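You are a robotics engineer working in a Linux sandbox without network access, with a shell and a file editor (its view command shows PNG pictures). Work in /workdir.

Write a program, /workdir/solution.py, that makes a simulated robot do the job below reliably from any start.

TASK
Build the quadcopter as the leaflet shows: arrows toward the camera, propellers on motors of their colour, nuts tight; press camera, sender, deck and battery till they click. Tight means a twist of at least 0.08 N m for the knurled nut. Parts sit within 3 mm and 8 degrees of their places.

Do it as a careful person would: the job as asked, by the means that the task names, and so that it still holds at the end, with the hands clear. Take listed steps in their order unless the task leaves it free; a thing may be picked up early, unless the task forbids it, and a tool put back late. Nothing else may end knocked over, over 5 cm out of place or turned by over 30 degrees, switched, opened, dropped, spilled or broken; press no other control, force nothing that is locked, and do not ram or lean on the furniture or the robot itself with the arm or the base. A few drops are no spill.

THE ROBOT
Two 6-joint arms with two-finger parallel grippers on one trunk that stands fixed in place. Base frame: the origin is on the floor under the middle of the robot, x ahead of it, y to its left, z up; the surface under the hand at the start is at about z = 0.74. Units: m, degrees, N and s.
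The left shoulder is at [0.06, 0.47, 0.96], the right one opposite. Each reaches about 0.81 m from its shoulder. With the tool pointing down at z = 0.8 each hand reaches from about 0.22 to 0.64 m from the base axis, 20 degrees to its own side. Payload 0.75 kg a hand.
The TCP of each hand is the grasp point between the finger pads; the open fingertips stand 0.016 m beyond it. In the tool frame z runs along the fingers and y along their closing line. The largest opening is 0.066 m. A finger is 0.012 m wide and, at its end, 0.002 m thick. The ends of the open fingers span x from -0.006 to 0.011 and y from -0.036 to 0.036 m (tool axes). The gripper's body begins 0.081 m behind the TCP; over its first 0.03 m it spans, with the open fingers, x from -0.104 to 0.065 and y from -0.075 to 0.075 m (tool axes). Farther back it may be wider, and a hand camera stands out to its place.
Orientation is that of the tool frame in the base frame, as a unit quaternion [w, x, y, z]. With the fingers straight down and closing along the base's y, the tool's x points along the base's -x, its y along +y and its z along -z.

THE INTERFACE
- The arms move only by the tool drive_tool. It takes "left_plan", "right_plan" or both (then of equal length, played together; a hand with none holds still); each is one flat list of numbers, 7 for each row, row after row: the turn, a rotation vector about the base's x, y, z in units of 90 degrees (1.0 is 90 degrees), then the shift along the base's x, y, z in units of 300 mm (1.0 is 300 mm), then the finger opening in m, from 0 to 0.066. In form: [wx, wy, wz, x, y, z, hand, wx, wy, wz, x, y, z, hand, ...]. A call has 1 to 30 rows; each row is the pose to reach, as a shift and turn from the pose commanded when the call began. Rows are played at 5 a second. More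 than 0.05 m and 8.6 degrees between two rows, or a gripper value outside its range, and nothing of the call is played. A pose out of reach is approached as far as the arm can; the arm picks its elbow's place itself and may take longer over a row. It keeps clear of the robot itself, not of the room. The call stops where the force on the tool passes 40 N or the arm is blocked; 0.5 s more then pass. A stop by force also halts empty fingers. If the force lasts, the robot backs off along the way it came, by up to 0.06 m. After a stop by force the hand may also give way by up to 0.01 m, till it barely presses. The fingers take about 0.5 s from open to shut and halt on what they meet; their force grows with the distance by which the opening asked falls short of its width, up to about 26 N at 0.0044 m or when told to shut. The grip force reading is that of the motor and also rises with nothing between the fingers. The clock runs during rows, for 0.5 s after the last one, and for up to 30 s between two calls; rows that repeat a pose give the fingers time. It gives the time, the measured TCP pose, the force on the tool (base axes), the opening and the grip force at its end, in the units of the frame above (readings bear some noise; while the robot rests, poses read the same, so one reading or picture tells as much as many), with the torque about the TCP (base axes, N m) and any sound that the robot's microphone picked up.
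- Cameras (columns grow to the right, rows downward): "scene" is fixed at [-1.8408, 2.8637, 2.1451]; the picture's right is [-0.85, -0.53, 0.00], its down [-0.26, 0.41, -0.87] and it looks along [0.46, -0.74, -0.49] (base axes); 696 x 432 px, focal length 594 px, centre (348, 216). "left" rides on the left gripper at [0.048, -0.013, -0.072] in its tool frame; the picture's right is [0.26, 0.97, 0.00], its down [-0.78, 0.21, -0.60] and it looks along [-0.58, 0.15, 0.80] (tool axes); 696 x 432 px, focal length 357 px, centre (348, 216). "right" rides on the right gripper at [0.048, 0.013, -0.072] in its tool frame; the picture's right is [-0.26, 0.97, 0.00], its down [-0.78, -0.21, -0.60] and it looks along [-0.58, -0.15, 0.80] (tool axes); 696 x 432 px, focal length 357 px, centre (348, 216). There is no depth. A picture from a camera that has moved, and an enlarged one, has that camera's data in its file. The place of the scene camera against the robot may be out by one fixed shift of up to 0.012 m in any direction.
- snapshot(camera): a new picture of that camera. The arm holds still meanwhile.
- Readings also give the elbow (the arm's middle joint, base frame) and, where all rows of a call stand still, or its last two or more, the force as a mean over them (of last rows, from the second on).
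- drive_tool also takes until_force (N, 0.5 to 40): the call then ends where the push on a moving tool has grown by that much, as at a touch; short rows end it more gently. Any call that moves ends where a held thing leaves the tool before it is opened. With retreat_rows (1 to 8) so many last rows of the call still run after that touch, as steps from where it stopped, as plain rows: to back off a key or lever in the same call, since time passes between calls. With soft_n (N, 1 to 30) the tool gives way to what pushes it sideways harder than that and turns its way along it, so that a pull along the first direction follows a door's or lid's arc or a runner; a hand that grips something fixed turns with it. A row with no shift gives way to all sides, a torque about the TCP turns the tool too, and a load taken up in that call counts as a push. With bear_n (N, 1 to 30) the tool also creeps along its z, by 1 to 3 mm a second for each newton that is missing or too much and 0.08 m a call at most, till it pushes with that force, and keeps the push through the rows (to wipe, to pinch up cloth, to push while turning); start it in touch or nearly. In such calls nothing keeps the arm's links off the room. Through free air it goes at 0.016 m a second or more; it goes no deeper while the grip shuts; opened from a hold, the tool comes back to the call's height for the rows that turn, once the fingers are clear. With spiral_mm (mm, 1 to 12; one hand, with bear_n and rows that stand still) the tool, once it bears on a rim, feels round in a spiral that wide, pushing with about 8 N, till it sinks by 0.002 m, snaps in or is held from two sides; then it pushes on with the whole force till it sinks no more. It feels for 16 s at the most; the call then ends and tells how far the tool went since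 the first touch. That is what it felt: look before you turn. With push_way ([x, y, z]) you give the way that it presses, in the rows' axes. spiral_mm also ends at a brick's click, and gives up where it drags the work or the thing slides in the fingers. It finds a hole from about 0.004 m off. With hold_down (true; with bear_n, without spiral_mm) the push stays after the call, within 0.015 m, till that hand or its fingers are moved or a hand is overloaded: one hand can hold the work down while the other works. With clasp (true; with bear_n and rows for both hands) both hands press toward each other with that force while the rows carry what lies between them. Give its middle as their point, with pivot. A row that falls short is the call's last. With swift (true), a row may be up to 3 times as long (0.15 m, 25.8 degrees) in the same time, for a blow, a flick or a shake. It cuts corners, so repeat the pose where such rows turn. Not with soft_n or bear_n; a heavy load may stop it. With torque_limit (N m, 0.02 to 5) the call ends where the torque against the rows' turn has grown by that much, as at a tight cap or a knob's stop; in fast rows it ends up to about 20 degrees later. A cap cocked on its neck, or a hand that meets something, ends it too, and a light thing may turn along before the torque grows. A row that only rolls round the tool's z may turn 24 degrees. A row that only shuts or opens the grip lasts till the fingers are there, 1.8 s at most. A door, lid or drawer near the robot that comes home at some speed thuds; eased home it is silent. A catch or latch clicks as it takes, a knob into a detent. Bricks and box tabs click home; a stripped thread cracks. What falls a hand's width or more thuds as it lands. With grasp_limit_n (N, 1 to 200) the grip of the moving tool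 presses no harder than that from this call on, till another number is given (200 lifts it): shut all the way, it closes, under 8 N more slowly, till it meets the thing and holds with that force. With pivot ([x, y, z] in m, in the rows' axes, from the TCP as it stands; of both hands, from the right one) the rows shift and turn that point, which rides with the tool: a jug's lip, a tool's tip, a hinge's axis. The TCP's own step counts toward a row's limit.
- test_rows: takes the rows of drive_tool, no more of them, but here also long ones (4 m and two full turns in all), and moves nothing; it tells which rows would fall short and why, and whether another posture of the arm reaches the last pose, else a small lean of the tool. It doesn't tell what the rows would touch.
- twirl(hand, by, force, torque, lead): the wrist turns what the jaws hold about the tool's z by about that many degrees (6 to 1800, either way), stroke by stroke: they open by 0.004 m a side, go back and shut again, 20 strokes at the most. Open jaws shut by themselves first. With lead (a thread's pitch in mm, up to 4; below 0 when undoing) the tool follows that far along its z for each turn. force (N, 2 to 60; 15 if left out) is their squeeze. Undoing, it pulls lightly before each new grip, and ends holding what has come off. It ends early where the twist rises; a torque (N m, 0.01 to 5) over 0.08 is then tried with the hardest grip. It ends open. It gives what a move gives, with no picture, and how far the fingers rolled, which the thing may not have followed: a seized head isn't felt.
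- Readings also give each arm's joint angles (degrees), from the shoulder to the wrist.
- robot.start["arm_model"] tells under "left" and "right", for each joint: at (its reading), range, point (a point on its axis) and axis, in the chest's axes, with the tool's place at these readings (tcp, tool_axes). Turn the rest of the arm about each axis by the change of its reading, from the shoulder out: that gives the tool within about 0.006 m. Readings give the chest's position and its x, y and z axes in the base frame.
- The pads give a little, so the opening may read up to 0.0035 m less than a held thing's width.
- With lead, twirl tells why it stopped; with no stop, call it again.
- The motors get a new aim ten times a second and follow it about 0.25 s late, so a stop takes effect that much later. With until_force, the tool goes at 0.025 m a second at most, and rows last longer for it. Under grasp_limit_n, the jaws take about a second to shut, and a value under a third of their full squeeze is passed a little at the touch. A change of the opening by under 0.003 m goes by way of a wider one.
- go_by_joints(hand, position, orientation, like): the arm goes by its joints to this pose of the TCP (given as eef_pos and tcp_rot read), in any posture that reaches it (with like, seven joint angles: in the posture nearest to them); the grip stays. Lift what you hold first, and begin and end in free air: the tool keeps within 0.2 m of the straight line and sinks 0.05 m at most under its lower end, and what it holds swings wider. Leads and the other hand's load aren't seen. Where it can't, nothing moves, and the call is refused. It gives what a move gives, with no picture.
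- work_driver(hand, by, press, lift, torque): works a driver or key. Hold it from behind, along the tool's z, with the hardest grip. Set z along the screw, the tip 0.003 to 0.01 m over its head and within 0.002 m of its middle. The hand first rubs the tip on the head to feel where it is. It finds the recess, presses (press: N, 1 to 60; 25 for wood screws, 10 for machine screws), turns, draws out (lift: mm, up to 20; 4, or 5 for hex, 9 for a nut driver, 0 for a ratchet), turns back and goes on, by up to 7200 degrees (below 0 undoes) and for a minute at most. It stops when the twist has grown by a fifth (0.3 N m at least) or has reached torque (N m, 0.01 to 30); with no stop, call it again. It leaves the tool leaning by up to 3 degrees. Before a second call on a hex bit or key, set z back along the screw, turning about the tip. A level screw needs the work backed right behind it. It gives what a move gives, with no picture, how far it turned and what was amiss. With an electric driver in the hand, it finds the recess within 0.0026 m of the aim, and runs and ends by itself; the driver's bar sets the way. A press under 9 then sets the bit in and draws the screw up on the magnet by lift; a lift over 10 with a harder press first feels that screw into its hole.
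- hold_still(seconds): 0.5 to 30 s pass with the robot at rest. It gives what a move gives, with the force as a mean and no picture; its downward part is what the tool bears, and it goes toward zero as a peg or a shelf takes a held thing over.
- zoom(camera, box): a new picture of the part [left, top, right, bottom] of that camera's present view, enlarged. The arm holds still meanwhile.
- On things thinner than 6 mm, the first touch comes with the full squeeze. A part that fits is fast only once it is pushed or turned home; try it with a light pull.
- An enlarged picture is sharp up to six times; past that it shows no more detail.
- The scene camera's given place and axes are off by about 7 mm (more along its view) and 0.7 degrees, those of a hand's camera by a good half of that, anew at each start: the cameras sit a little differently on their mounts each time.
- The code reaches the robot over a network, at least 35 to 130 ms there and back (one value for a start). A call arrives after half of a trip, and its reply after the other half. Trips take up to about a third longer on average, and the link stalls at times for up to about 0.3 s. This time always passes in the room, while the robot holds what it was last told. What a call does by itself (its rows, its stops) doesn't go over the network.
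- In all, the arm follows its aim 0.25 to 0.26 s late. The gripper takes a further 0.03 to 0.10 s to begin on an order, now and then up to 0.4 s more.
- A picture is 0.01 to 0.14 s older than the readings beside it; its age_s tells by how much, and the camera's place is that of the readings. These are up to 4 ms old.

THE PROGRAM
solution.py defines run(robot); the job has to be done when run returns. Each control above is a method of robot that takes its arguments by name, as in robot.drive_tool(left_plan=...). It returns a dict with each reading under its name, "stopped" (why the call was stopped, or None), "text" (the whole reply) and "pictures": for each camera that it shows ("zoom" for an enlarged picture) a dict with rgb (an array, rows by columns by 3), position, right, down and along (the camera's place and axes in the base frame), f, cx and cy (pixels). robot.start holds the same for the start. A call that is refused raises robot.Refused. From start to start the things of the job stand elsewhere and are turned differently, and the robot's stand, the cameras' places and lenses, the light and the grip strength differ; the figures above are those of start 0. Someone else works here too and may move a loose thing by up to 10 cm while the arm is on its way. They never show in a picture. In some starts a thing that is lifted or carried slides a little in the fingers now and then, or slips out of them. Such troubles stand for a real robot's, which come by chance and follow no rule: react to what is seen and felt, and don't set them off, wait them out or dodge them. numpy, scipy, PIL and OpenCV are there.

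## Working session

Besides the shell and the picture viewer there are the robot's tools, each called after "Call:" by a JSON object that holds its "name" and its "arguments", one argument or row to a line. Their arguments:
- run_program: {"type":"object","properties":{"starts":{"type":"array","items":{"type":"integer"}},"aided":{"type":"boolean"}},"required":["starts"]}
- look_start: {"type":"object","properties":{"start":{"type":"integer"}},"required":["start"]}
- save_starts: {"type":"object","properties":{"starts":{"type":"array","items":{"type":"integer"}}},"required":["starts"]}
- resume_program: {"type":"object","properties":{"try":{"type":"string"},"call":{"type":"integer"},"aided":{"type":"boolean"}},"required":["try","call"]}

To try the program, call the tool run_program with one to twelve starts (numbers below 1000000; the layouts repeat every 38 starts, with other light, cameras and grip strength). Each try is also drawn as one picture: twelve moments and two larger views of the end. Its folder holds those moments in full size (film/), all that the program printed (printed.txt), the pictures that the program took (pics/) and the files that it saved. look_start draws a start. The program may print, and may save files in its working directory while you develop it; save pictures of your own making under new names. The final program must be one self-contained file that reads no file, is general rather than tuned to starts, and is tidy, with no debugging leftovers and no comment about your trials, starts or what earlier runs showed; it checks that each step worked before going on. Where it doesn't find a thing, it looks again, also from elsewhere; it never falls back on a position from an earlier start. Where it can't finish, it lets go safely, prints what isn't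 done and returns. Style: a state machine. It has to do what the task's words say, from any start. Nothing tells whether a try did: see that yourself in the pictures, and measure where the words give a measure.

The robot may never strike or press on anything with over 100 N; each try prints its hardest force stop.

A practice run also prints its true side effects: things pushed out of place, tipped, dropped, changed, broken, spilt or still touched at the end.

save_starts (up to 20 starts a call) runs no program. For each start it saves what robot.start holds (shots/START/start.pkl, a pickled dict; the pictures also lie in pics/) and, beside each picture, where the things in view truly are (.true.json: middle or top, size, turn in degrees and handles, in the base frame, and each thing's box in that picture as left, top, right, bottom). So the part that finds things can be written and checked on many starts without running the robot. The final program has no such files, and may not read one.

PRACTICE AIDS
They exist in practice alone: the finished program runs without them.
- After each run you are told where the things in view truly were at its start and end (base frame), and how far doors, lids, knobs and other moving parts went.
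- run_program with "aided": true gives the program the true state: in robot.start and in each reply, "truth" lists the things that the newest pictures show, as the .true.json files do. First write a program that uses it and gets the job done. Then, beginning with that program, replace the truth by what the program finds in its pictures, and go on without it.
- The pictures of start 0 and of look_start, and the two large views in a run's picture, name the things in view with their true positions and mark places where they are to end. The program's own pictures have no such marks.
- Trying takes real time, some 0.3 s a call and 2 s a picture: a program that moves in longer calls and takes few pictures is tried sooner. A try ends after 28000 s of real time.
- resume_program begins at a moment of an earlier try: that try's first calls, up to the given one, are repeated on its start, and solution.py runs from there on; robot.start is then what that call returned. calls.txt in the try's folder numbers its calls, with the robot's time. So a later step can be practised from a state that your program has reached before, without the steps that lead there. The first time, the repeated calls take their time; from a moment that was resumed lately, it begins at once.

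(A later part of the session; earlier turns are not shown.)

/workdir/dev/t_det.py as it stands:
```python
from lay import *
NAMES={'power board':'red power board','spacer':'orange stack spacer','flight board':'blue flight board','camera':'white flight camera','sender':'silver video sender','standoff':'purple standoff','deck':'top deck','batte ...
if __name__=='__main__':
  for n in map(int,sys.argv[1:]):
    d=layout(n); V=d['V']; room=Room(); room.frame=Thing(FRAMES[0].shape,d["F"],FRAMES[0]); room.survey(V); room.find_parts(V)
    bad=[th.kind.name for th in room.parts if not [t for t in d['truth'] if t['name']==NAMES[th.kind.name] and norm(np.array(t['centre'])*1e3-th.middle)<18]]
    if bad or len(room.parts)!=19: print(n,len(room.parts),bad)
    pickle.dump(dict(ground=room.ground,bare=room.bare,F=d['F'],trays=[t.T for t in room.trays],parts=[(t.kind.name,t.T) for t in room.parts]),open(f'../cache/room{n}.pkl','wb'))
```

```bash
cd /workdir; cat src/d_vision.py; cat dev/t_sv.py; cat dev/t_col.py
```

```text
# ---------------------------------------------------------------------------- pictures

WOOD_COLOUR = np.array([196.0, 150.0, 101.0])


def ramp(value, zero, one):
    return np.clip((value - zero) / (one - zero), 0, 1)


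def colour_table():
    """How well each of 64 ** 3 white-balanced colours suits each material."""
    level = (np.arange(64, dtype=np.float32) * 4 + 2) / 255
    rgb = np.stack(np.meshgrid(level, level, level, indexing='ij'), -1).reshape(1, -1, 3)
    hue, sat, val = cv2.cvtColor(rgb, cv2.COLOR_RGB2HSV)[0].T

    def tint(low, high, soft, pale):
        off = np.abs(wrapped(hue - (low + high) / 2)) - (high - low) / 2
        return ramp(off, soft, 0) * ramp(sat, pale - 0.12, pale) * ramp(sat * val, 0.03, 0.08)

    plain = np.maximum(ramp(sat, 0.4, 0.25), ramp(val, 0.35, 0.2))
    glaring = ramp(val, 0.88, 0.94) * ramp(sat, 0.5, 0.56)
    orange = np.maximum(tint(9, 23, 5, 0.52), glaring * tint(9, 32, 3, 0.5))
    return np.array([*np.ones((3, len(hue))), np.maximum(plain, tint(15, 45, 10, 0.25)),
                     plain * ramp(val, 0.95, 0.6), plain, plain * ramp(val, 0.2, 0.4),
                     tint(-14, 6, 6, 0.4), orange, tint(44, 62, 6, 0.45),
                     tint(85, 150, 15, 0.3), tint(205, 238, 10, 0.38), tint(258, 335, 14, 0.3),
                     np.maximum(tint(258, 335, 14, 0.14), tint(330, 364, 6, 0.35) * ramp(val, 0.62, 0.5)),
                     tint(26, 39, 5, 0.33)], np.float32)


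SUITS = colour_table()


def suits(material, rgb):
    """How well colours suit a material, from 0 to 1."""
    level = rgb.astype(np.int32) >> 2
    return SUITS[material, level[..., 0] << 12 | level[..., 1] << 6 | level[..., 2]]


def white_balance(pictures):
    """Channel gains that give the table's wood its usual hue."""
    rgb = np.concatenate([p[::4, ::4].reshape(-1, 3) for p in pictures]).astype(np.float32)
    hue, sat, val = cv2.cvtColor(rgb[None] / 255, cv2.COLOR_RGB2HSV)[0].T
    wood = (hue > 20) & (hue < 44) & (sat > 0.3) & (val > 0.35) & (val < 0.97)
    if wood.sum() < 200:
        return np.ones(3)
    gain = np.median(WOOD_COLOUR / rgb[wood].clip(1) * rgb[wood, 1:2], axis=0)
    return gain / gain[1]


class View:
    """A hand camera's picture with that camera's pose (x right, y down, z along the view)."""

    def __init__(self, picture, gain, mount, tool, fingers=None):
        self.lens = {key: picture[key] for key in ('f', 'cx', 'cy')}
        self.f, self.centre = picture['f'], np.array([picture['cx'], picture['cy']]) - 0.5
        self.rgb = cv2.convertScaleAbs(
            cv2.GaussianBlur(picture['rgb'] * np.float32(gain), (0, 0), 0.7))
        self.size = np.array(self.rgb.shape[1::-1])
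        self.mount, self.fingers = mount, fingers
        self.move(tool)

    def move(self, tool):
        self.tool, self.T = tool, tool @ self.mount
        self.eye = self.T[:3, 3]

    def project(self, points):
        local = (np.asarray(points, float) - self.eye) @ self.T[:3, :3]
        depth = np.maximum(local[..., 2], 1e-3)
        return self.centre + self.f * local[..., :2] / depth[..., None], depth

    def rays(self, pixels):
        flat = (np.asarray(pixels, float) - self.centre) / self.f
        return flat @ self.T[:3, :2].T + self.T[:3, 2]

    def on_plane(self, pixels, z):
        rays = self.rays(pixels)
        return self.eye + rays * (z - self.eye[2]) / np.minimum(rays[..., 2:], -1e-3)

    def inside(self, pixels, margin=4):
        return ((pixels > margin) & (pixels < self.size - 1 - margin)).all(-1)

    def clear(self, points):
        """Which points are in the picture and not behind the fingers."""
        pixels, depth = self.project(points)
        free = self.inside(pixels)
        if self.fingers:
            free[free] = self.fingers.cast(self.tool, self.eye, self.rays(pixels[free]))[0] > depth[free]
        return free

    def at(self, pixels):
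        """The colours of the nearest pixels."""
        whole = np.clip(np.rint(pixels), 0, self.size - 1).astype(np.int32)
        return self.rgb.reshape(-1, 3)[whole[..., 1] * self.size[0] + whole[..., 0]]


# ---------------------------------------------------------------------------- fitting shapes

def edge_worth(inner, outer, step, inner_colour, outer_colour):
    """How much a colour step looks like the edge between an inner and an outer material."""
    size = np.sqrt((step ** 2).sum(-1))
    worth = size ** 2 / (size ** 2 + 22.0 ** 2)
    worth = worth * (0.03 + suits(inner, inner_colour)) * (0.1 + 0.9 * suits(outer, outer_colour))
    worth *= 1 - 0.85 * ((inner >= RED) & (outer == ANY)) * suits(inner, outer_colour)
    brighter = ((inner == DARK) & (outer == ANY) | (outer == WHITE) & (inner != WHITE)
                | (inner == DARK) & (outer == GREY))
    darker = (inner == WHITE) & (outer != WHITE) & (outer != ANY)
    rise = step.sum(-1)
    return worth * np.where(brighter & (rise < 0) | darker & (rise > 0), 0.25, 1)


class Outline:
    """The edges of a shape that a view should show, with the materials on their two sides."""

    def __init__(self, shape, T, view, others=(), most=900):
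        self.view = view
        eye = apply(inv(T), view.eye)
        samples, solid = shape.edges(eye)
        facing = np.einsum('nkj,nj->nk', samples[:, 2:], eye - samples[:, 0]).max(1) > 0
        pixels, depth = view.project(apply(T, samples[:, 0]))
        index = np.flatnonzero(facing & view.inside(pixels))
        if len(index):
            share = min(view.f / np.median(depth[index]) / 1.5, 1.6 * most / len(index))
            index = index[(np.arange(len(index)) * share) % 1 < share]
        samples, solid, pixels, depth = samples[index], solid[index], pixels[index], depth[index]
        self.points, self.tangents = samples[:, 0], samples[:, 1]
        normal = self.place(T)[1]
        rays = view.rays(np.concatenate([pixels - 0.6 * normal, pixels + 0.6 * normal]))
        hit, which, material, face = shape.cast(T, view.eye, rays)
        for other, place in others:
            d, _, m, _ = other.cast(place, view.eye, rays)
            nearer = d < hit - 0.05
            hit[nearer], which[nearer], material[nearer] = d[nearer], -2, m[nearer]
        hit, which, material = hit.reshape(2, -1), which.reshape(2, -1), material.reshape(2, -1)
        face = face.reshape(2, -1, 3)
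        slack = 0.3 + 3.0 * depth / view.f
        own = (which == solid) & (np.abs(hit - depth) < 5 + slack)
        hidden = ((which != solid) & (hit < depth - slack)).any(0)
        flush = (material[0] == material[1]) & ((face[0] * face[1]).sum(1) > 0.9)
        keep = own.any(0) & ~hidden & ~flush & view.clear(apply(T, self.points))
        keep &= (material != DARK).any(0)
        self.index, self.solid, self.points = index[keep], solid[keep], self.points[keep]
        self.tangents = np.where(own[0, :, None], self.tangents, -self.tangents)[keep]
        self.inner, self.outer = np.where(own[0], material, material[::-1])[:, keep]
        lit = np.where(own[0], face @ T[2, :3], face[::-1] @ T[2, :3])[:, keep].clip(0)
        faint = (self.inner == self.outer) | (self.inner == METAL) | (self.inner == WHITE)
        contrast = np.where(self.inner == self.outer, np.abs(lit[0] - lit[1]), lit[0])
        self.weight = np.where(faint, 0.35 + 0.65 * contrast, 1.0)

    def place(self, T):
        """Pixels, outward normals and depths of the samples with the shape at T."""
        pixels, depth = self.view.project(apply(T, self.points))
        along = unit(self.view.project(apply(T, self.points + 0.05 * self.tangents))[0] - pixels)
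        return pixels, along[:, ::-1] * [1, -1], depth

    def scores(self, T, shifts, gap=2.0, most=160):
        """The mean edge worth for each shift of the outline in the picture."""
        some = slice(None, None, len(self.points) // most + 1)
        pixels, normal, _ = self.place(T)
        a = self.view.at((pixels - gap * normal)[some, None] + shifts)
        b = self.view.at((pixels + gap * normal)[some, None] + shifts)
        worth = edge_worth(self.inner[some, None], self.outer[some, None], np.float32(b) - a, a, b)
        return self.weight[some] @ worth / (self.weight[some].sum() + 3)

    def measure(self, T, reach):
        """Finds the candidate edges across each sample."""
        self.pixels, self.normal, _ = self.place(T)
        steps = np.arange(-reach - 2, reach + 3)
        line = self.pixels[:, None] + steps[:, None] * self.normal[:, None]
        along = (self.normal[:, ::-1] * [1, -1])[:, None]
        rgb = sum(np.float32(cv2.remap(self.view.rgb, np.float32(line + k * along), None,
                                       cv2.INTER_CUBIC, borderMode=cv2.BORDER_REPLICATE))
                  for k in (-1, 0, 1)) / 3
        colour = self.view.at(line)
        step = rgb[:, 2:] - rgb[:, :-2]
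        size = np.linalg.norm(step, axis=2)
        before, here, after = size[:, :-2], size[:, 1:-1], size[:, 2:]
        peak = (here >= before) & (here > after)
        self.offsets = steps[2:-2] + peak * 0.5 * (after - before) / np.maximum(
            2 * here - before - after, 1e-6)
        self.worth = peak * edge_worth(self.inner[:, None], self.outer[:, None], step[:, 1:-1],
                                       colour[:, :-4], colour[:, 4:])
        self.worth *= np.sqrt(here / (cv2.dilate(here, np.ones((1, 7))) + 1e-6))

    def residuals(self, T, width):
        """Distance to the likeliest edge, its weight and the Jacobian, for each sample."""
        world = apply(T, self.points)
        pixels, depth = self.view.project(world)
        miss = self.offsets - ((pixels - self.pixels) * self.normal).sum(1, keepdims=True)
        likely = self.worth * np.exp(-0.5 * (miss / width) ** 2)
        rows, best = np.arange(len(miss)), likely.argmax(1)
        slant = -((pixels - self.view.centre) * self.normal).sum(1) / self.view.f
        pull = np.c_[self.normal, slant] @ self.view.T[:3, :3].T * (self.view.f / depth)[:, None]
        jacobian = np.c_[np.radians(np.cross(world - T[:3, 3], pull)), pull]
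        return miss[rows, best], likely[rows, best] * self.weight, jacobian


class Fit:
    """A fitted pose, its covariance, the share of the expected edges found, and their number."""

    def __init__(self, T, cov, quality=0.0, support=0.0):
        self.T, self.cov, self.quality, self.support = T, cov, quality, support
        self.merit = 0.0


def refine(shape, T, views, prior, cov, others=(), rounds=((6, 3.0, 1.5), (3, 1.2, 0.8))):
    """Slides a shape (or one for each view) from T onto the edges, under a Gaussian prior."""
    stiffness = np.linalg.inv(cov)
    shapes = shape if isinstance(shape, list) else [shape] * len(views)
    result = Fit(T, cov)
    for reach, wide, narrow in rounds:
        outlines = [Outline(s, T, view, others) for s, view in zip(shapes, views)]
        outlines = [o for o in outlines if len(o.points) > 5]
        if not outlines:
            return Fit(T, cov)
        for outline in outlines:
            outline.measure(T, reach)
        for width in np.geomspace(wide, narrow, 6):
            miss, weight, J = map(np.concatenate, zip(*[o.residuals(T, width) for o in outlines]))
            trust = weight / width ** 2
            H = J.T @ (J * trust[:, None]) + stiffness
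            T = nudged(T, np.linalg.solve(H, J.T @ (trust * miss)
                                          + stiffness @ difference(prior, T)))
        expected = sum(o.weight.sum() for o in outlines)
        result = Fit(T, np.linalg.inv(H), weight.sum() / (expected + 3), weight.sum())
    return result


def sweep(shape, guesses, view, cov, reach, others=()):
    """Shifts each guessed pose over the picture by up to reach mm; the best come first."""
    found = []
    for T in guesses:
        outline = Outline(shape, T, view, others, most=250)
        if len(outline.points) < 8:
            continue
        middle = apply(T, outline.points.mean(0))
        pixel, depth = view.project(middle)
        span = reach * view.f / depth
        pitch = max(2.0, span / 12)
        line = np.arange(-np.ceil(span / pitch), np.ceil(span / pitch) + 1) * pitch
        shifts = np.stack(np.meshgrid(line, line), -1).reshape(-1, 2)
        shifts = shifts[np.linalg.norm(shifts, axis=1) <= span + pitch]
        score = outline.scores(T, shifts, gap=0.5 + 0.75 * pitch)
        score *= 1 - 0.1 * (shifts ** 2).sum(1) / (span + pitch) ** 2
        J = (view.project(middle + np.eye(3))[0] - pixel).T
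        move = cov[3:, 3:] @ J.T @ np.linalg.solve(J @ cov[3:, 3:] @ J.T, shifts[score.argmax()])
        found.append((score.max(), shifted(T, move), T))
    return sorted(found, key=lambda item: -item[0])


def locate(shape, guesses, views, cov, reach, others=()):
    """The best fit of a shape near any of the guessed poses."""
    best = Fit(guesses[0], cov)
    for rank, (_, T, guess) in enumerate(sweep(shape, guesses, views[0], cov, reach, others)[:4]):
        if rank < 2 or best.quality < 0.45:
            best = max(best, refine(shape, T, views, guess, cov, others), key=lambda fit: fit.quality)
    if best.quality < 0.45:
        wider = refine(shape, best.T, views, guesses[0], cov, others, ((16, 8, 3), (6, 3, 1.5), (3, 1.2, 0.8)))
        best = wider if wider.quality > best.quality + 0.05 else best
    return best
"""t_sv.py RUN_startS [kind]: redo first survey's find_parts, list every fit"""
from rp import *
import core,time
def survey_room(r):
    st=pickle.load(open(min(glob.glob(r.d+'/state*.pkl')),'rb'))
    last=max(n for n,e in r.V.items() if e['tag']=='calibrate')
    V=[r.view(n) for n in sorted(r.V) if n<=last]
    room=Room(); k=r.kinds['frame']; room.frame=Thing(k.shape,st['F'],k); room.survey(V)
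    return room,V,st
if __name__=='__main__':
    r=Run(sys.argv[1]); room,V,st=survey_room(r)
    fp=core.fit_part
    def fp2(kind,point,marked,views):
        f=fp(kind,point,marked,views)
        if len(sys.argv)<3 or any(a in kind.name for a in sys.argv[2:]): print(kind.name,marked,point.round(),'->',apply(f.T,kind.shape.middle).round(),f'q{f.quality:.2f} s{f.support:.0f} m{f.merit:.2f} tilt {tilt_of(f.T):.0f}')
        return f
    core.fit_part=fp2; t=time.time(); room.find_parts(V); print('missing',[k.name for k in KIT if room.missing(k)],round(time.time()-t))
    print('gain',[e[2].round(2).tolist() for e in st['arms'].values()])
from t_sv import *
r=Run(sys.argv[1]); st=r.state(200); V=[r.view(n) for n in sorted(r.V) if n<75]
ims=[]
def hsv(c): return cv2.cvtColor(np.float32(c)[None,None]/255,cv2.COLOR_RGB2HSV)[0,0].round(2).tolist()
p=np.array([428,165,756.])
for v in best_views(V,p,30,8):
    px=v.project(p+[[14,0,0],[0,14,0],[-14,0,0],[0,-14,0]])[0]; c=np.median(v.at(px),0)
    rgb=v.rgb.reshape(-1,3)[::7]; w=rgb[suits(WOOD,rgb)>.5]; 
    print(v.n,c,hsv(c),round(float(suits(ORANGE,c)),2),'wood',np.median(w,0),hsv(np.median(w,0)),'p90',np.percentile(w,90,axis=0),'orange share',(suits(ORANGE,w)>.5).mean().round(2))
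    if len(ims)<6: ims+=[cv2.resize(v.rgb[...,::-1],(520,323)),cv2.resize(cv2.cvtColor(np.uint8(255*suits(ORANGE,v.rgb)),cv2.COLOR_GRAY2BGR),(520,323))]
sheet(ims,2)
```

```bash
cd /workdir; cat src/f_find.py; cat src/h_room.py
```

```text
# ---------------------------------------------------------------------------- finding things

TOP_ONLY = {WHITE: 0.9, YELLOW: 0.5}  # how far a colour shows on a part's top face alone


class Blob:
    """A patch of one colour, measured as if it lay flat at height z."""

    def __init__(self, outline, z):
        middle, sides, _ = cv2.minAreaRect(np.float32(outline[:, :2]))
        self.middle = np.r_[middle, z]
        self.length, self.width = max(sides), min(sides)


def morph(image, operation, size):
    return cv2.morphologyEx(image, operation, np.ones((size, size), np.uint8))


def outlines(mask):
    contours = cv2.findContours(np.uint8(mask), cv2.RETR_EXTERNAL, cv2.CHAIN_APPROX_SIMPLE)[0]
    return [contour[:, 0] for contour in contours]


def ring(inner, outer):
    radius = np.hypot(*np.mgrid[-int(outer):int(outer) + 1, -int(outer):int(outer) + 1])
    return np.uint8((radius >= inner) & (radius <= outer))


def ring_mean(image, inner, outer):
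    return cv2.filter2D(np.float32(image), -1, ring(inner, outer) / ring(inner, outer).sum())


def spots(view, material, z):
    """Marks without a colour: a hole in an even grey ring, or a white block by a black lens."""
    half = int(1.4 * (view.eye[2] - z))
    corner = view.eye[:2] - half
    lens = np.array([[view.f, 0, view.centre[0]], [0, view.f, view.centre[1]], [0, 0, 1]])
    plane = lens @ view.T[:3, :3].T @ np.array([[1, 0, -half], [0, 1, -half], [0, 0, z - view.eye[2]]])
    rgb = cv2.warpPerspective(view.rgb, plane, (2 * half,) * 2,
                              flags=cv2.INTER_LINEAR | cv2.WARP_INVERSE_MAP)
    pale = cv2.min(rgb[..., 0], cv2.min(rgb[..., 1], rgb[..., 2]))
    if material == HOLE:
        low, high = cv2.erode(pale, ring(5, 6)), cv2.dilate(pale, ring(5, 6))
        mask = (pale < np.float32(0.8) * low) & (low > np.float32(0.8) * high) & (low > 45)
        mask &= ring_mean(morph(pale, cv2.MORPH_GRADIENT, 3) > 10, 7.8, 8.8) > 0.55
        mask &= ring_mean(suits(GREY, rgb), 4, 7) > 0.5
    else:
        low = cv2.erode(pale, ring(0, 5))
        mask = (low > np.float32(1.06) * cv2.dilate(low, ring(16, 18))) & (suits(WHITE, rgb) > 0.5)
        mask &= cv2.erode(cv2.blur(rgb[..., 0], (5, 5)), ring(12, 16)) < np.float32(0.42) * low
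    return [Blob(outline + corner, z) for outline in outlines(morph(np.uint8(mask), cv2.MORPH_DILATE, 3))]


def blobs(view, material, z, close=5):
    if material in (HOLE, WHITE):
        found = spots(view, material, z)
    else:
        mask = morph(np.uint8(suits(material, view.rgb) > 0.5), cv2.MORPH_OPEN, 2)
        found = [Blob(view.on_plane(outline, z), z)
                 for outline in outlines(morph(mask, cv2.MORPH_CLOSE, close))
                 if cv2.contourArea(outline) > 12]
    return [b for b in found if 180 < b.middle[0] < 850 and abs(b.middle[1]) < 750]


def marks(kind, views, known):
    """The points where the sight lines to a kind's colour patches meet, likeliest first."""
    taken = np.reshape([apply(thing.T, middle) for thing in known for solid, middle
                        in zip(thing.shape.solids, thing.shape.middles) if solid.material == kind.colour], (-1, 3))
    z = TABLE + 8 + kind.mark[2]
    lines = [(i, view.eye, b.middle) for i, view in enumerate(views)
             for b in blobs(view, kind.colour, z) if kind.sizes[0] < b.length < kind.sizes[1]
             and unit(view.eye - b.middle)[2] > 0.55
             and (np.linalg.norm(np.cross(taken - view.eye, unit(b.middle - view.eye)), axis=1) > 5).all()]
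    if not lines:
        return
    source, eyes, middles = map(np.array, zip(*lines))
    levels = TABLE + np.arange(2.0, 70, 2)
    points = eyes + (middles - eyes) * ((levels[:, None] - eyes[:, 2]) / (z - eyes[:, 2]))[..., None]
    radius = 2.5 + 0.1 * kind.sizes[1]
    votes = np.outer(0.2 - np.abs(levels - z) / 500, np.ones(len(lines)))
    for level, vote in zip(points, votes):
        a, b = cKDTree(level).query_pairs(radius, output_type='ndarray').T
        worth = (1 - np.linalg.norm(level[a] - level[b], axis=1) / radius) * (source[a] != source[b])
        np.add.at(vote, np.r_[a, b], np.r_[worth, worth])
    while votes.any():
        level, line = np.unravel_index(votes.argmax(), votes.shape)
        members = np.linalg.norm(points[level] - points[level, line], axis=1) < radius
        votes[:, members] = 0
        yield np.median(points[level, members], axis=0)


def best_views(views, point, radius, count):
    """The views that show the surroundings of a point best. Straight from above, things glare."""
    around = point + radius * np.array([(0, 0, 0), *[(0.6 * i, 0.6 * j, 0) for i, j in CORNERS]])
    worth = [view.clear(around).mean() ** 2 * (1 - 2 * abs(unit(view.eye - point)[2] - 0.9))
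             for view in views]
    return [views[i] for i in np.argsort(worth)[::-1][:count] if worth[i] > 0.1]


def agreement(shape, poses, views):
    """For each of some poses that fill the same room, the share of pixels of the right colour."""
    total, count = np.ones(len(poses)), 1
    for view in views:
        pixels = view.project(apply(poses[0], shape.corners))[0]
        grid = np.stack(np.meshgrid(*np.linspace(pixels.min(0), pixels.max(0), 50).T), -1)
        grid = grid[view.clear(view.on_plane(grid, poses[0][2, 3]))]
        materials = np.array([shape.cast(T, view.eye, view.rays(grid))[2] for T in poses])
        telling = (materials > METAL).all(0)
        total += suits(materials[:, telling], view.at(grid[telling])).sum(1)
        count += telling.sum()
    return total / count


def lettering(T, views):
    """How much the face that would be the battery's top looks printed on; below 0 if it is plain."""
    points, score = apply(T, [[(x, y, BATTERY.height) for x in range(-10, 11)] for y in range(-24, 25)]), 0.0
    for view in views:
        clear, shades = view.clear(points), view.at(view.project(points)[0])[..., 0]
        if clear.mean() > 0.6 and unit(view.eye - points[24, 10]) @ T[:3, 2] > 0.3:
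            score += morph(shades, cv2.MORPH_BLACKHAT, 11)[clear].mean() / (shades[clear].mean() + 1) - 0.045
    return score


def true_twin(kind, T, views):
    """The one among the poses with the same outline whose colours or lettering suit the views."""
    poses = [T] + [T @ pose(kind.shape.middle, R) @ pose(-kind.shape.middle) for R in kind.twins]
    scores = [lettering(T, views) for T in poses] if kind is BATTERY else agreement(kind.shape, poses, views)
    return poses[(scores + 0.005 * np.eye(len(poses))[0]).argmax()]


def knurled(T, views):
    """Whether knurls show where a nut that stood like this would have its smooth top."""
    top = apply(T, NUT.shape.middle) + [rz(angle) @ [5.3, 0, 6] for angle in range(0, 360, 20)]
    shades = np.float32([view.at(view.project(top)[0])[:, 2] for view in views])
    roughness = np.median(np.abs(np.diff(shades, 2)), axis=1) / (shades.mean(1) + 20)
    return abs(T[2, 2]) > 0.9 and np.median(roughness) > 0.11


def true_side(T, views):
    """The pose of a nut that seems to stand. Upside down, it shows the edges of its collar too."""
    if knurled(T, views):
        lying = [pose(apply(T, NUT.shape.middle) + 2.3 * UP - R @ NUT.shape.middle, R)
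                 for R in NUT.turns(rx(90), 12)]
        return locate(NUT.shape, lying, views, spread(0.5, 10, 4, 0.5), 6).T
    poses = sorted([T, T @ pose(NUT.height * UP, rx(180))], key=tilt_of)
    upright, flipped = (refine(NUT.shape, T, views, T, spread(0.5, 5, 3, 0.7)).support for T in poses)
    return poses[int(flipped > 1.15 * upright)]


def true_turn(shape, T, view, others):
    """The pose of a propeller that may have been turned on its shaft; T if the view doesn't tell."""
    for angles in ([0], range(-90, 90, 6)) if view.clear([T[:3, 3]])[0] else ([0],):
        fit = locate(shape, [T @ pose(R=rz(angle)) for angle in angles], [view], spread(0.5, 4, 1, 0.5), 2, others)
        if fit.quality > 0.5 and fit.support > 70:
            return fit.T
    return T


def fit_part(kind, point, marked, views):
    """The best fit of a part, lying or leaning in any way, whose mark or middle is at this point."""
    def starts(turns, count):
        below = TOP_ONLY.get(kind.colour, 0) * np.ptp(kind.shape.solids[0].corners @ turns[0][2]) / 2
        guesses = [pose(point - (R @ kind.mark + below * UP if marked else R @ kind.shape.middle), R)
                   for R in turns]
        return sweep(kind.shape, guesses, views[0], cov, 6)[:count] if views else []

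    def merit(fit):
        if kind.twins and fit.quality > 0.1:
            fit.T = true_twin(kind, fit.T, views)
        if kind is NUT and fit.quality > 0.1 and knurled(fit.T, views[:4]):
            fit.quality *= 0.65
        fit.merit = (fit.quality * fit.support ** 0.2 * (1.15 if tilt_of(fit.T) < 9 else 1)
                     * agreement(kind.shape, [fit.T], views[:4])[0] ** 2)
        return fit.merit

    views, cov = best_views(views, point, kind.shape.radius, 8), spread(kind.lean, 10, 4, 4)
    fits = [refine(kind.shape, T, views[:4], guess, cov, rounds=((9, 5, 2), (4, 2, 1.2)))
            for rest in kind.rests if kind is not NUT or rest[2, 2] > -0.5
            for _, T, guess in starts(kind.turns(rest, 12), 4 if rest[2, 2] > 0.5 else 2)]
    best = max(fits or [Fit(pose(point), cov)], key=merit)
    if best.quality < 0.1:
        return best
    leaning = [best.T]
    if best.quality < 0.3:
        leaning += [T for _, T, _ in starts([R @ turn(35 * axis) for R in kind.turns(np.eye(3), 12)
                                             for axis in np.r_[np.eye(2, 3), -np.eye(2, 3)]], 2)]
    for T in leaning:
        for _ in range(2):
            fit = refine(kind.shape, T, views[:4], T, spread(20, 10, 5, 5),
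                         rounds=((16, 8, 3), (7, 3, 1.5), (4, 2, 1.2)))
            T = fit.T
        if kind.slant(T) > 9 and fit.quality > max(best.quality + 0.08, kind.quality + 0.12):
            best = max(best, fit, key=merit)
    return best


def fit_points(view, T, points, pixels, cov):
    """The pose near T that puts points of a shape on their pixels, and its misfit."""
    prior, stiffness = T, np.linalg.inv(cov)
    for _ in range(4):
        here = view.project(apply(T, points))[0].ravel()
        J = np.array([view.project(apply(nudged(T, 0.01 * step), points))[0].ravel() - here
                      for step in np.eye(6)]).T / 0.01 / 1.5
        miss, back = (np.ravel(pixels) - here) / 1.5, difference(prior, T)
        T = nudged(T, np.linalg.solve(J.T @ J + stiffness, J.T @ miss + stiffness @ back))
    return T, miss @ miss + back @ stiffness @ back


def find_frame(view, cov):
    """The bare frame's fit and kind, from its motors. Its front is where the orange cradle is."""
    motors = [(b.middle, colour) for colour in (BLUE, GREEN)
              for b in blobs(view, colour, TABLE + MOTOR_TOP - 1)
              if 20 < b.width < 45 and b.length < 1.45 * b.width]
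    cradles = [b.middle for b in blobs(view, ORANGE, TABLE + 15, 9) if 12 < b.length < 45]
    points = np.array([(x, y, MOTOR_TOP - 1) for x, y in MOTORS] + [(0, -64, 15)])
    guesses = {}
    for (a, _), (b, _) in itertools.combinations(motors, 2):
        for i, j in itertools.permutations(range(4), 2):
            if abs(norm(b - a) / norm(points[j] - points[i]) - 1) > 0.2:
                continue
            R = swing(points[j] - points[i], b - a)
            T = pose((a + b - R @ (points[i] + points[j])) / 2, R)
            places = apply(T, points)
            match = tuple((k, n) for k in range(4) for n, (p, _) in enumerate(motors)
                          if norm(p - places[k]) < 28)
            swapped = {motors[n][1] != MOTOR_COLOURS[k] for k, n in match}
            if len(swapped) == 1 and any(norm(cradle - places[4]) < 25 for cradle in cradles):
                pixels = view.project([motors[n][0] for _, n in match])[0]
                T, misfit = fit_points(view, T, points[[k for k, _ in match]], pixels, cov)
                guesses[match] = misfit - 30 * len(match), T, FRAMES[swapped.pop()]
    best = Fit(np.eye(4), cov), None
    for _, T, kind in sorted(guesses.values(), key=lambda guess: guess[0])[:2]:
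        fit = refine(kind.shape, T, [view], T, cov, rounds=((10, 6, 3), (6, 3, 1.5), (3, 1.2, 0.8)))
        if fit.quality > best[0].quality:
            best = fit, kind
    return best


def find_mount(hand, views):
    """The camera's true pose in the tool frame. In the mean of many views only the open fingers stay dark."""
    fingers = Shape(finger_solids(OPEN, 0, 40, True) + finger_solids(OPEN, -0.01))
    light = sum(view.rgb.mean(2, keepdims=True) for view in views)
    outline = 255 * ramp(ramp(light, *np.percentile(light, [10, 60])), 0.3, 0.7)
    view = View(dict(views[0].lens, rgb=outline), np.ones(3), nominal_mount(hand), pose())
    cov = spread(0.3, 0.3, 5, 5)
    guesses = sweep(fingers, [pose(view.T[:3, 2] * depth) for depth in range(-16, 17, 4)], view, cov, 18)
    fits = [refine(fingers, T, [view], pose(), cov, rounds=((14, 7, 3), (6, 3, 1.5), (3, 1.2, 0.8)))
            for _, T, _ in guesses]
    return inv(max(fits, key=lambda fit: fit.quality).T) @ view.T
# ---------------------------------------------------------------------------- the table

MAP_CORNER, MAP_SIZE, COARSE = np.array([100.0, -760.0]), np.array([760, 1520]), 4
TUB = 70  # the height of the tub, and of anything else that is not of the kit


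def coarse_cells():
    cells = np.stack(np.meshgrid(*map(np.arange, MAP_SIZE // COARSE), indexing='ij'), -1)
    return np.dstack([MAP_CORNER + COARSE * (cells + 0.5), np.full(cells.shape[:2], TABLE)])


def table_survey(views, height=0):
    """For each cell so high over the table, the share of its views that show wood, and a step along x."""
    points = coarse_cells() + height * UP
    seen, wood, step = np.zeros((3, *points.shape[:2]), np.float32)
    for view in views:
        free = view.clear(points) & (unit(view.eye - points)[..., 2] > 0.5)
        here, nearer, farther = (view.at(view.project(points[free] + [x, 0, 0])[0])
                                 for x in (0, -3, 3))
        seen[free] += 1
        wood[free] += suits(WOOD, here)
        step[free] += suits(WOOD, farther) * ramp(
            np.linalg.norm(np.float32(farther) - nearer, axis=1), 8, 25)
    return np.where(seen, wood / seen.clip(1), 0.5), step / seen.clip(1)


def find_trays(views, wood_share):
    """The poses of the left and the right tray, as rectangles of grey within wood."""
    cells = COARSE * np.stack(np.meshgrid(*[np.arange(-54, 55)] * 2, indexing='ij'), -1)
    best, best_yaw = np.zeros((2, *wood_share.shape))
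    for yaw in np.arange(-180, 0, 2.0):
        beyond = (np.abs(cells @ rz(yaw)[:2, :2]) - TRAY).max(-1)
        border = np.float32(np.sign(beyond) * (np.abs(beyond) < 20))
        score = cv2.filter2D(wood_share - 0.5, -1, border / np.abs(border).sum(),
                             borderType=cv2.BORDER_CONSTANT)
        best_yaw[score > best] = yaw
        best = np.maximum(best, score)
    trays, cov = [], spread(0.05, 3, 6, 0.3)
    for _ in HANDS:
        i, j = np.unravel_index(best.argmax(), best.shape)
        best[:, max(0, j - 60):j + 60] = 0
        T = pose([*MAP_CORNER + COARSE * np.array([i + 0.5, j + 0.5]), TABLE], rz(best_yaw[i, j]))
        near = sorted(views, key=lambda view: -view.inside(
            view.project(apply(T, RIM.corners))[0]).mean())
        trays.append(refine(TRAY_OUTLINE, T, near[:4], T, cov).T)
    return sorted(trays, key=lambda T: -T[1, 3])


def likeliest_place(frame, views):
    """Where the colours of the motors say that the frame has got to, turned by 75 degrees at most."""
    cells = coarse_cells() + MOTOR_TOP * UP
    seen = [(view.clear(cells), view.at(view.project(cells)[0])) for view in views]
    shares = {colour: np.sqrt(ring_mean(sum(free * suits(colour, rgb) for free, rgb in seen)
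                                        / (0.5 + sum(free for free, _ in seen)), 0, 3.5).clip(0))
              for colour in (BLUE, GREEN)}
    best = 0, frame.T
    for yaw in yaw_of(frame.T) + np.arange(-75, 76, 3):
        score = sum(np.roll(shares[colour], np.rint(-rz(yaw)[:2, :2] @ motor / COARSE).astype(int), (0, 1))
                    for motor, colour in zip(MOTORS, motor_colours(frame.kind)))
        if score.max() > best[0]:
            best = score.max(), pose(cells.reshape(-1, 3)[score.argmax()], rz(yaw))
    return on_table(best[1])


def find_table_edge(step_share, trays):
    """The table's near edge as x at y = 0 and its slope. It is at least as near as the trays."""
    limit = min(apply(T, RIM.corners)[:, 0].min() for T in trays)
    y = np.arange(-500, 500, COARSE)
    best = 0.35, limit, 0.0
    for x, slope in itertools.product(np.arange(limit - 150, limit, 2), np.arange(-0.1, 0.1, 0.005)):
        i, j = ((np.c_[x + slope * y, y] - MAP_CORNER) // COARSE).astype(int).clip(0).T
        best = max(best, (step_share[i, j].mean(), x, slope))
    return best[1:]


class Thing:
    """A part, the frame or a tray, where it was last seen. A mounted part rides on the frame."""

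    def __init__(self, shape, T, kind=None):
        self.shape, self.T, self.kind, self.seat = shape, T, kind, None

    @property
    def middle(self):
        return apply(self.T, self.shape.middle)

    def distance(self, point):
        if norm(point - self.middle) > self.shape.radius + 20:
            return np.inf
        return self.shape.distance(apply(inv(self.T), [point]))[0]


class Heights:
    """A map of how high things stand above the table, one cell to a millimetre."""

    def __init__(self, ground, things=()):
        self.cells, self.grown = ground.copy(), {}
        for thing in things:
            for solid in thing.shape.solids:
                corners = apply(thing.T, solid.corners)
                outline = np.int32(corners[:, :2] - MAP_CORNER).clip(0, MAP_SIZE - 1)
                (x0, y0), (x1, y1) = outline.min(0), outline.max(0) + 1
                patch = np.zeros((x1 - x0, y1 - y0), np.uint8)
                cv2.fillConvexPoly(patch, cv2.convexHull(np.int32(outline[:, ::-1] - [y0, x0])),
                                   float(corners[:, 2].max() - TABLE))
                self.cells[x0:x1, y0:y1] = np.maximum(self.cells[x0:x1, y0:y1], patch)

    def under(self, points, margin=0):
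        """The z of the highest thing within a margin round each point."""
        if margin not in self.grown:
            disc = cv2.getStructuringElement(cv2.MORPH_ELLIPSE, (2 * margin + 1,) * 2)
            self.grown[margin] = cv2.dilate(self.cells, disc)
        return TABLE + on_map(self.grown[margin], points)

    def clearance(self, points, margin):
        return (points[..., 2] - self.under(points, margin)).min(-1)


def on_map(cells, points):
    index = (points[..., :2] - MAP_CORNER).astype(np.int32).clip(0, MAP_SIZE - 1)
    return cells[index[..., 0], index[..., 1]]


class Room:
    """The table and what stands on it. Until it is surveyed, it is taken to be crowded."""

    def __init__(self):
        self.frame, self.trays, self.parts, self.edge = None, [], [], (0, 0)
        x = coarse_cells()[..., 0]
        self.set_ground(np.maximum(75, 1.6 * (x - 570)), x < 0)

    def set_ground(self, heights, bare):
        """Takes the coarse maps of things that aren't of the kit, and of the bare table."""
        x, y, _ = coarse_cells().transpose(2, 0, 1)
        robot = np.maximum(98 * (x < 200), 255 * (np.hypot(x - 60, np.abs(y) - 470) < 100))
        self.ground, self.bare = (
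            np.uint8(cells).repeat(COARSE, 0).repeat(COARSE, 1)
            for cells in (np.maximum(heights, robot).clip(0, 255), bare))

    def survey(self, views):
        """Maps the trays, the table's edge and other things: the wide one is the leaning leaflet."""
        wood, step = table_survey(views)
        left, right = find_trays(views, wood)
        self.trays = [Thing(RIM, left), Thing(RIM, right), Thing(ELECTRONICS_RESTS, left)]
        cells = coarse_cells()
        self.edge = find_table_edge(step, (left, right))
        table = self.from_edge(cells) > 0
        kit = Heights(0 * self.ground, self.trays + [self.frame]).under(cells, 4) > TABLE
        others = morph(morph(np.uint8((wood < 0.4) & table & ~kit), cv2.MORPH_CLOSE, 2),
                       cv2.MORPH_OPEN, 17)
        count, labels, boxes, _ = cv2.connectedComponentsWithStats(others)
        heights, overhung = np.zeros(wood.shape), table_survey(views, TUB)[0] < 0.04
        for label in range(1, count):
            region = morph(np.uint8(labels == label), cv2.MORPH_DILATE, 5) & (wood < 0.4) & ~kit
            if boxes[label, cv2.CC_STAT_WIDTH] * COARSE > 360:
                heights += 1.5 * COARSE * np.maximum.accumulate(region, axis=0).cumsum(0)
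            else:
                heights += (TUB + 6) * (region | morph(region, cv2.MORPH_DILATE, 13) & overhung)
        self.set_ground(heights, table & (heights == 0) & (np.abs(cells[..., 1]) < 600))

    def from_edge(self, points):
        return points[..., 0] - self.edge[0] - self.edge[1] * points[..., 1]

    def things(self):
        return self.trays + self.parts + [self.frame] * (self.frame is not None)

    def assembly(self):
        return [self.frame] + [part for part in self.parts if part.seat is not None]

    def blades(self):
        return [part for part in self.assembly() if part.kind in PROPELLERS.values()]

    def loose(self, kind=None):
        return [part for part in self.parts if part.seat is None and kind in (None, part.kind)]

    def with_riders(self, thing):
        return self.assembly() if thing is self.frame else [thing]

    def points_of(self, thing):
        """Points on a thing and on what rides on it, in its own axes."""
        return np.concatenate([apply(inv(thing.T) @ rider.T, rider.shape.points)
                               for rider in self.with_riders(thing)])

    def put(self, thing, T):
        thing.T = T
        for rider in self.with_riders(thing)[1:]:
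            rider.T = T @ rider.seat

    def mount(self, part, seat):
        """Lets a part ride on the frame. The deck hides so much of it that the two are seen as one."""
        part.seat, part.T = seat, self.frame.T @ seat
        if part.kind is DECK:
            self.frame.shape = Shape(self.frame.shape.solids + deck_solids(seat[2, 3]))

    def around(self, thing):
        """The shapes and poses of what may hide a thing."""
        return [(other.shape, other.T) for other in self.things()
                if other is not thing and (other.kind is not DECK or other.seat is None)
                and norm(other.middle - thing.middle) < other.shape.radius + thing.shape.radius + 30]

    def floor(self, points):
        """The z of the table or of a tray's floor under each point."""
        inside = [(np.abs(apply(inv(tray.T), points)[..., :2]) < TRAY).all(-1) for tray in self.trays]
        return TABLE + 4.0 * np.any(inside, axis=0)

    def expected(self, thing, reach, view):
        """The pose at which to look for a thing and its covariance. Low things stand on the floor.
        The more the tool leans, the less well its pose is known."""
        doubt = 2.5 * ramp(180 - tilt_of(view.tool), 20, 50)
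        if thing is self.frame:
            return on_table(thing.T), spread(0.3, 0.5 + reach / 3, reach, 0.8)
        lift = apply(thing.T, thing.shape.corners)[:, 2].min() - self.floor(thing.middle)
        lean = 5 if thing.kind.slant(thing.T) > 6 else thing.kind.lean
        if lift < 3.5 and lean < 1:
            return raised(thing.T, -0.3 - lift), spread(0.4 + doubt / 2, 8, 10, 0.25 + doubt)
        return thing.T, spread(lean + 0.3 + doubt / 2, 8, 10, 2 + doubt / 2)

    def see_trays(self, view):
        """Corrects the places of the trays, which slide easily."""
        for tray in self.trays[:2]:
            fit = refine(TRAY_OUTLINE, tray.T, [view], tray.T, spread(0.02, 0.5, 2, 0.1),
                         self.around(tray), rounds=((12, 6, 2), (3, 1.2, 0.8)))
            if fit.quality > 0.4 and fit.support > 60:
                tray.T = on_table(fit.T)
        self.trays[2].T = self.trays[0].T

    def heights(self, without=()):
        return Heights(self.ground, [thing for thing in self.things() if thing not in without])

    def missing(self, kind):
        return KIT[kind] - sum(part.kind is kind for part in self.parts)

    def strangers(self, views):
        """Points over the free floor where all views show edges, likeliest first."""
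        cells = coarse_cells().reshape(-1, 3)
        cells[:, 2] = self.floor(cells) + 10
        cells = cells[(self.heights().under(cells, 6) < cells[:, 2] - 5) & (on_map(self.bare, cells) > 0)]
        seen, busy = np.zeros((2, len(cells)))
        for view in views:
            free = view.clear(cells) & (unit(view.eye - cells)[:, 2] > 0.6)
            edges = cv2.blur(np.float32(morph(view.rgb, cv2.MORPH_GRADIENT, 3).max(2) > 24), (23, 23))
            columns, rows = view.project(cells[free])[0].astype(int).T
            seen[free] += 1
            busy[free] += np.log(0.03 + edges[rows, columns])
        busy = np.exp((busy - 1) / (seen + 0.3)) * (seen > 1)
        while busy.max() > 0.44:
            point = cells[busy.argmax()]
            busy[np.linalg.norm(cells - point, axis=1) < 20] = 0
            yield point

    def find_parts(self, views):
        """Adds the parts of the kit that these views show and that aren't known yet."""
        for kind in filter(self.missing, KIT):
            found, heights, tries = {}, self.heights(), 20
            sources = (marks(kind, views, self.things()), True), (self.strangers(views), False)
            for point, marked in ((point, marked) for points, marked in sources for point in points):
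                sure = [thing for thing, fit in found.items() if fit.quality > kind.quality + 0.15]
                if len(sure) >= self.missing(kind) or not tries:
                    break
                known = self.parts + [self.frame] + sure
                if not on_map(self.bare, point) or any(t.distance(point) < 3 for t in known):
                    continue
                fit, tries = fit_part(kind, point, marked, views), tries - 1
                thing, corners = Thing(kind.shape, fit.T, kind), apply(fit.T, kind.shape.corners)
                rests = TABLE - 10 < corners[:, 2].min() < heights.under(corners, 8).max() + 17
                same = [t for t in found if norm((t.middle - thing.middle)[:2]) < 9.5]
                if (fit.quality > kind.quality and fit.support > 25 and rests
                        and all(found[t].merit < fit.merit for t in same)
                        and all(t.distance(thing.middle) > 0.5 for t in known)):
                    found = {**{t: found[t] for t in found if t not in same}, thing: fit}
            for thing in sorted(found, key=lambda t: -found[t].merit)[:self.missing(kind)]:
                sunk = self.floor(thing.middle) - apply(thing.T, kind.shape.corners)[:, 2].min()
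                thing.T = raised(thing.T, max(sunk, 0))
                self.parts.append(thing)
```

```bash
cd /workdir/dev; cat rp.py; cat lay.py | head -60; grep -n "NAMES" t_det.py | head -3; cat survey_only.py; cat dbg.py
```

```text
"""replay helpers. CLI: rp.py run cols size n[:name]... -> /tmp/m.png (name: crop round that fit; '-' no overlay)"""
from dv import *
KINDS={k.name:k for k in [*KIT,FRAMES[0]]}
class Run:
    def __init__(s,d):
        s.d=d if d[0]=='/' else '/workdir/runs/'+d; s.V={}; s.fits=[]; s.mis=[]
        with open(s.d+'/fits.pkl','rb') as f:
            while True:
                try: e=pickle.load(f)
                except Exception: break
                if 'view' in e: s.V[e['view']]=e
                elif 'fit' in e: s.fits.append(e)
                else: s.mis.append(e)
        s._log=None; s.kinds=dict(KINDS)
        f=[f for f in s.fits if f['fit']=='frame' and f['q']>0.3]
        if f: f=f[0]; s.kinds['frame']=max(FRAMES,key=lambda k:refine(k.shape,f['T'],[s.view(f['views'][0])],f['T'],f['cov'],rounds=((3,1,1),)).quality)
    @property
    def log(s):
        s._log=s._log or load(s.d); return s._log
    def view(s,n):
        e=s.V[n]; rgb=cv2.imread(glob.glob(f'{s.d}/img/{n:04d}_*.jpg')[0])[...,::-1].copy()
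        v=View(dict(rgb=rgb,f=e['f'],cx=348,cy=216),e['gain'],e['mount'],e['tool'],Shape(finger_solids(e['width'],0.8))); v.n=n; v.hand=e['hand']; v.q=e['q']; v.width=e['width']; return v
    def others(s,f): return [(s.kinds[a].shape,T) for a,T in f['others']]
    def at(s,n,name=None): return [f for f in s.fits if f['views'][0]==n and (not name or name in f['fit'])]
    def state(s,n): return pickle.load(open(max(f for f in glob.glob(s.d+'/state*.pkl') if int(f[-8:-4])<=n),'rb'))
    def show(s,n,name=None,size=400,overlay=True):
        v=s.view(n); fs=list({f['fit']:f for f in s.at(n,name)}.values()); k=3 if name else 2
        im=cv2.resize(v.rgb[...,::-1],None,fx=k,fy=k,interpolation=cv2.INTER_CUBIC); allp=[]
        for f in fs:
            sh=s.kinds[f['fit']].shape; o=Outline(sh,f['T'],v,s.others(f),most=2000); allp.append(v.project(apply(f['T'],sh.corners))[0]*k)
            if len(o.points)<2 or not overlay: continue
            o.measure(f['T'],3); m,w,_=o.residuals(f['T'],0.8); P=(o.place(f['T'])[0]+0.5)*k-0.5
            for p,ww in zip(P,w/o.weight): cv2.circle(im,(int(p[0]*16),int(p[1]*16)),12 if name else 22,(255,255,0) if ww>0.3 else (255,0,255),-1,cv2.LINE_AA,4)
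        if name:
            P=np.concatenate(allp); c=(P.min(0)+P.max(0))/2; z=max(P.max(0)-P.min(0))*1.3+60
            im=cv2.warpAffine(im,np.array([[size/z,0,size/2-c[0]*size/z],[0,size/z,size/2-c[1]*size/z]]),(size,size),flags=cv2.INTER_AREA)
        else: im=cv2.resize(im,(size,size*432//696),interpolation=cv2.INTER_AREA)
        return label(im,f"{n} {s.V[n]['tag']} "+' '.join(f"{f['fit'][:5]} {f['q']:.2f}/{f['support']:.0f}" for f in fs))
if __name__=='__main__':
    r=Run(sys.argv[1]); ims=[]
    for a in sys.argv[4:]:
        n,_,name=a.strip('-').partition(':'); ims.append(r.show(max(k for k in r.V if k<=int(n) and (not name or r.at(k,name))),name,int(sys.argv[3]),a[-1]!='-'))
    sheet(ims,int(sys.argv[2]))
from dv import *
def rundir(n): return [d for d in glob.glob(f'/workdir/runs/01[6-9]_start{n}')][0]
def truths(L):
    out=[]
    for e in L:
        for t in e['r'].get('truth',[]):
            if 'centre' in t and not any(o['name']==t['name'] and norm(np.subtract(o['centre'],t['centre']))<.004 for o in out): out.append(t)
    return out
def cache(n):
    run=rundir(n); R=FakeRobot(run); arms={h:Arm(R,h) for h in HANDS}; C=Calibration(arms); S=list(shots(run)); info=[]
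    for h,a in arms.items():
        a.mount=find_mount(h,R.start['pictures'][h])[1]; a.gain=white_balance([R.start['pictures'][h]['rgb']])
    for e,h,r in S:
        a=arms[h]; a.read(r); v=View(pic(e),a.gain,a.mount,a.tool,Shape(finger_solids(66,.8))); v.hand,v.q=h,a.q
        f,sw=find_frame(v,spread(3,10,50,10))
        if f.quality<.3 and e['tag']=='calib': f=locate(FRAMES[0].shape,[C.place()],[v],spread(2,3,10,5),15)
        if f.quality>.3:
            if not C.places: C.new_place(f.T)
            C.add(v,f); C.solve()
        info.append((list(e['r']['pictures'].values())[0],h,a.q,e['tag'],f.quality))
    d=dict(views=info,arms={h:(a.offsets,a.mount,a.gain) for h,a in arms.items()},F=C.place(),truth=truths(load(run)),misses=np.array(C.misses))
    pickle.dump(d,open(f'/workdir/cache/{n}.pkl','wb')); return d
def layout(n,views=True):
    d=pickle.load(open(f'/workdir/cache/{n}.pkl','rb')); V=[]; fing=Shape(finger_solids(66,.8))
    for p,h,q,tag,_ in d['views'] if views else []:
        o,m,g=d['arms'][h]; v=View(dict(p,rgb=cv2.imread(p['file'])[...,::-1]),g,m,forward(h,q+o),fing); v.hand,v.q,v.tag=h,q,tag; V.append(v)
    d['V']=V; return d
if __name__=='__main__':
    for n in map(int,sys.argv[1:]):
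        d=cache(n); print(n,len(d['truth']),len(d['misses']),np.std(d['misses'],0),flush=True)
2:NAMES={'power board':'red power board','spacer':'orange stack spacer','flight board':'blue flight board','camera':'white flight camera','sender':'silver video sender','standoff':'purple standoff','deck':'top deck','battery':'yellow flight battery','nut':'knurled nut','blue propeller':'blue propeller','green propeller':'green propeller'}
6:    bad=[th.kind.name for th in room.parts if not [t for t in d['truth'] if t['name']==NAMES[th.kind.name] and norm(np.array(t['centre'])*1e3-th.middle)<18]]
def PATCH(job,robot):
    Room.find_parts=lambda s,v:None
    Room.missing=lambda s,k:0
    job.moves=MOST_MOVES
    Job.finish=lambda s:State.DONE
import sys,time,pickle,traceback
sys.path.insert(0,'/workdir/dev')
from rec import Rec
np.set_printoptions(precision=1,suppress=True,linewidth=170)
def run(robot):
    robot=Rec(robot); real=sys.stdout; sys.stdout=open('out.txt','w',buffering=1); t0=time.time(); fits=open('fits.pkl','wb'); job=Job(robot); cur=[None]; G=globals()
    def wrap(name):
        f=getattr(Job,name)
        def g(s):
            robot.tag=name; m=s.move
            if name=='approach' or name=='carry' and cur[0]=='choose':
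                print(f"MOVE {m.thing.kind.name} {m.hand.hand} cost {m.cost:.1f} tilt",*[round(180-tilt_of(T@m.grasp.T)) for T in(m.start,m.goal)],'gaps',m.start_gap,m.goal_gap,'from',m.start[:3,3],'to',m.goal[:3,3],'seat' if m.step else 'drag' if m.dragged else 'spot')
            if name=='choose': pickle.dump(dict(n=robot._n,ground=s.room.ground[::4,::4],bare=s.room.bare[::4,::4],edge=s.room.edge,F=s.room.frame.T,trays=[t.T for t in s.room.trays],parts=[(t.kind.name,t.T,t.seat) for t in s.room.parts],done=[x.done for x in s.steps],arms={h.hand:(h.offsets,h.mount,h.gain) for h in s.hands}),open(f'state{robot._n:04d}.pkl','wb'))
            print(f'#{robot._n} {name} {time.time()-t0:.0f}s'); cur[0]=name
            r=f(s)
            if name=='tighten': print('   NOTE twist',*TW,s.hand.sounds); TW.clear()
            if name in('insert','press','pull'): print('   sounds',s.hand.sounds,'F',s.hand.force,'tq',s.hand.torque.round(2).tolist())
            if name=='calibrate': print('   offsets',*[h.offsets for h in s.hands],np.array(s.calibration.trusts),'missing',[k.name for k in KIT if s.room.missing(k)])
            return r
        setattr(Job,name,g)
    for st in State:
        if st.name!='DONE': wrap(st.name.lower())
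    pl=Arm.placed
    def pl2(s,v):
        v=pl(s,v); pickle.dump(dict(view=v.n,hand=s.hand,tool=v.tool,q=v.q,mount=s.mount,gain=s.gain,width=v.width,f=v.f,tag=cur[0]),fits); return v
    Arm.placed=pl2
    look=Arm.look
    def look2(s):
        v=look(s); v.n=robot._n-1; v.width=s.width; pickle.dump(dict(view=v.n,hand=s.hand,tool=v.tool,q=s.q,mount=s.mount,gain=s.gain,width=s.width,f=v.f,tag=cur[0]),fits); return v
    Arm.look=look2
    loc=G['locate']; names={k.shape:k.name for k in [*KIT,*FRAMES]}
    def locate2(shape,guesses,views,cov,reach,others=(),**kw):
        f=loc(shape,guesses,views,cov,reach,others,**kw); names[job.room.frame.shape]='frame'; nm=names.get(shape)
        if reach==2: return f
        pickle.dump(dict(fit=nm,views=[v.n for v in views],T=f.T,guess=guesses[0],cov=cov,reach=reach,q=f.quality,support=f.support,others=[(names.get(a),T) for a,T in others if a in names],tag=cur[0]),fits); fits.flush()
        print(f'     {views[0].n} {nm} q{f.quality:.2f} s{f.support:.0f}',difference(f.T,guesses[0])); return f
    G['locate']=locate2
    mf=Job.misfit
    def misfit2(s,*a):
        m=mf(s,*a); print('   MISFIT',s.hand.load.kind.name,m,'F',s.hand.force,s.hand.sounds); pickle.dump(dict(misfit=m,kind=s.hand.load.kind.name,n=robot._n-1,tool=s.hand.tool,hand=s.hand.hand,tag=cur[0],hold=s.hand.hold),fits); return m
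    Job.misfit=misfit2
    tw=Arm.twist
    TW=[]
    def tw2(s): t=tw(s); TW.append(f'{100*t:.0f}'+f'(w{s.width:.1f})'*int(abs(s.width-14.8)>.5)); return t
    sb=Job.see_blades
    def sb2(s,v):
        sb(s,v)
        if s.room.blades(): print('   blades',*[f'{yaw_of(b.seat):.1f}' for b in s.room.blades()])
    Job.see_blades=sb2
    Arm.twist=tw2
    if 'PATCH' in G: PATCH(job,robot)
    try: job.run()
    except Exception: traceback.print_exc(file=sys.stdout); print('CRASH',file=real)
    print('left',sum(not s.done for s in job.steps),f'{time.time()-t0:.0f}s cpu {time.process_time():.0f}',file=real)
```

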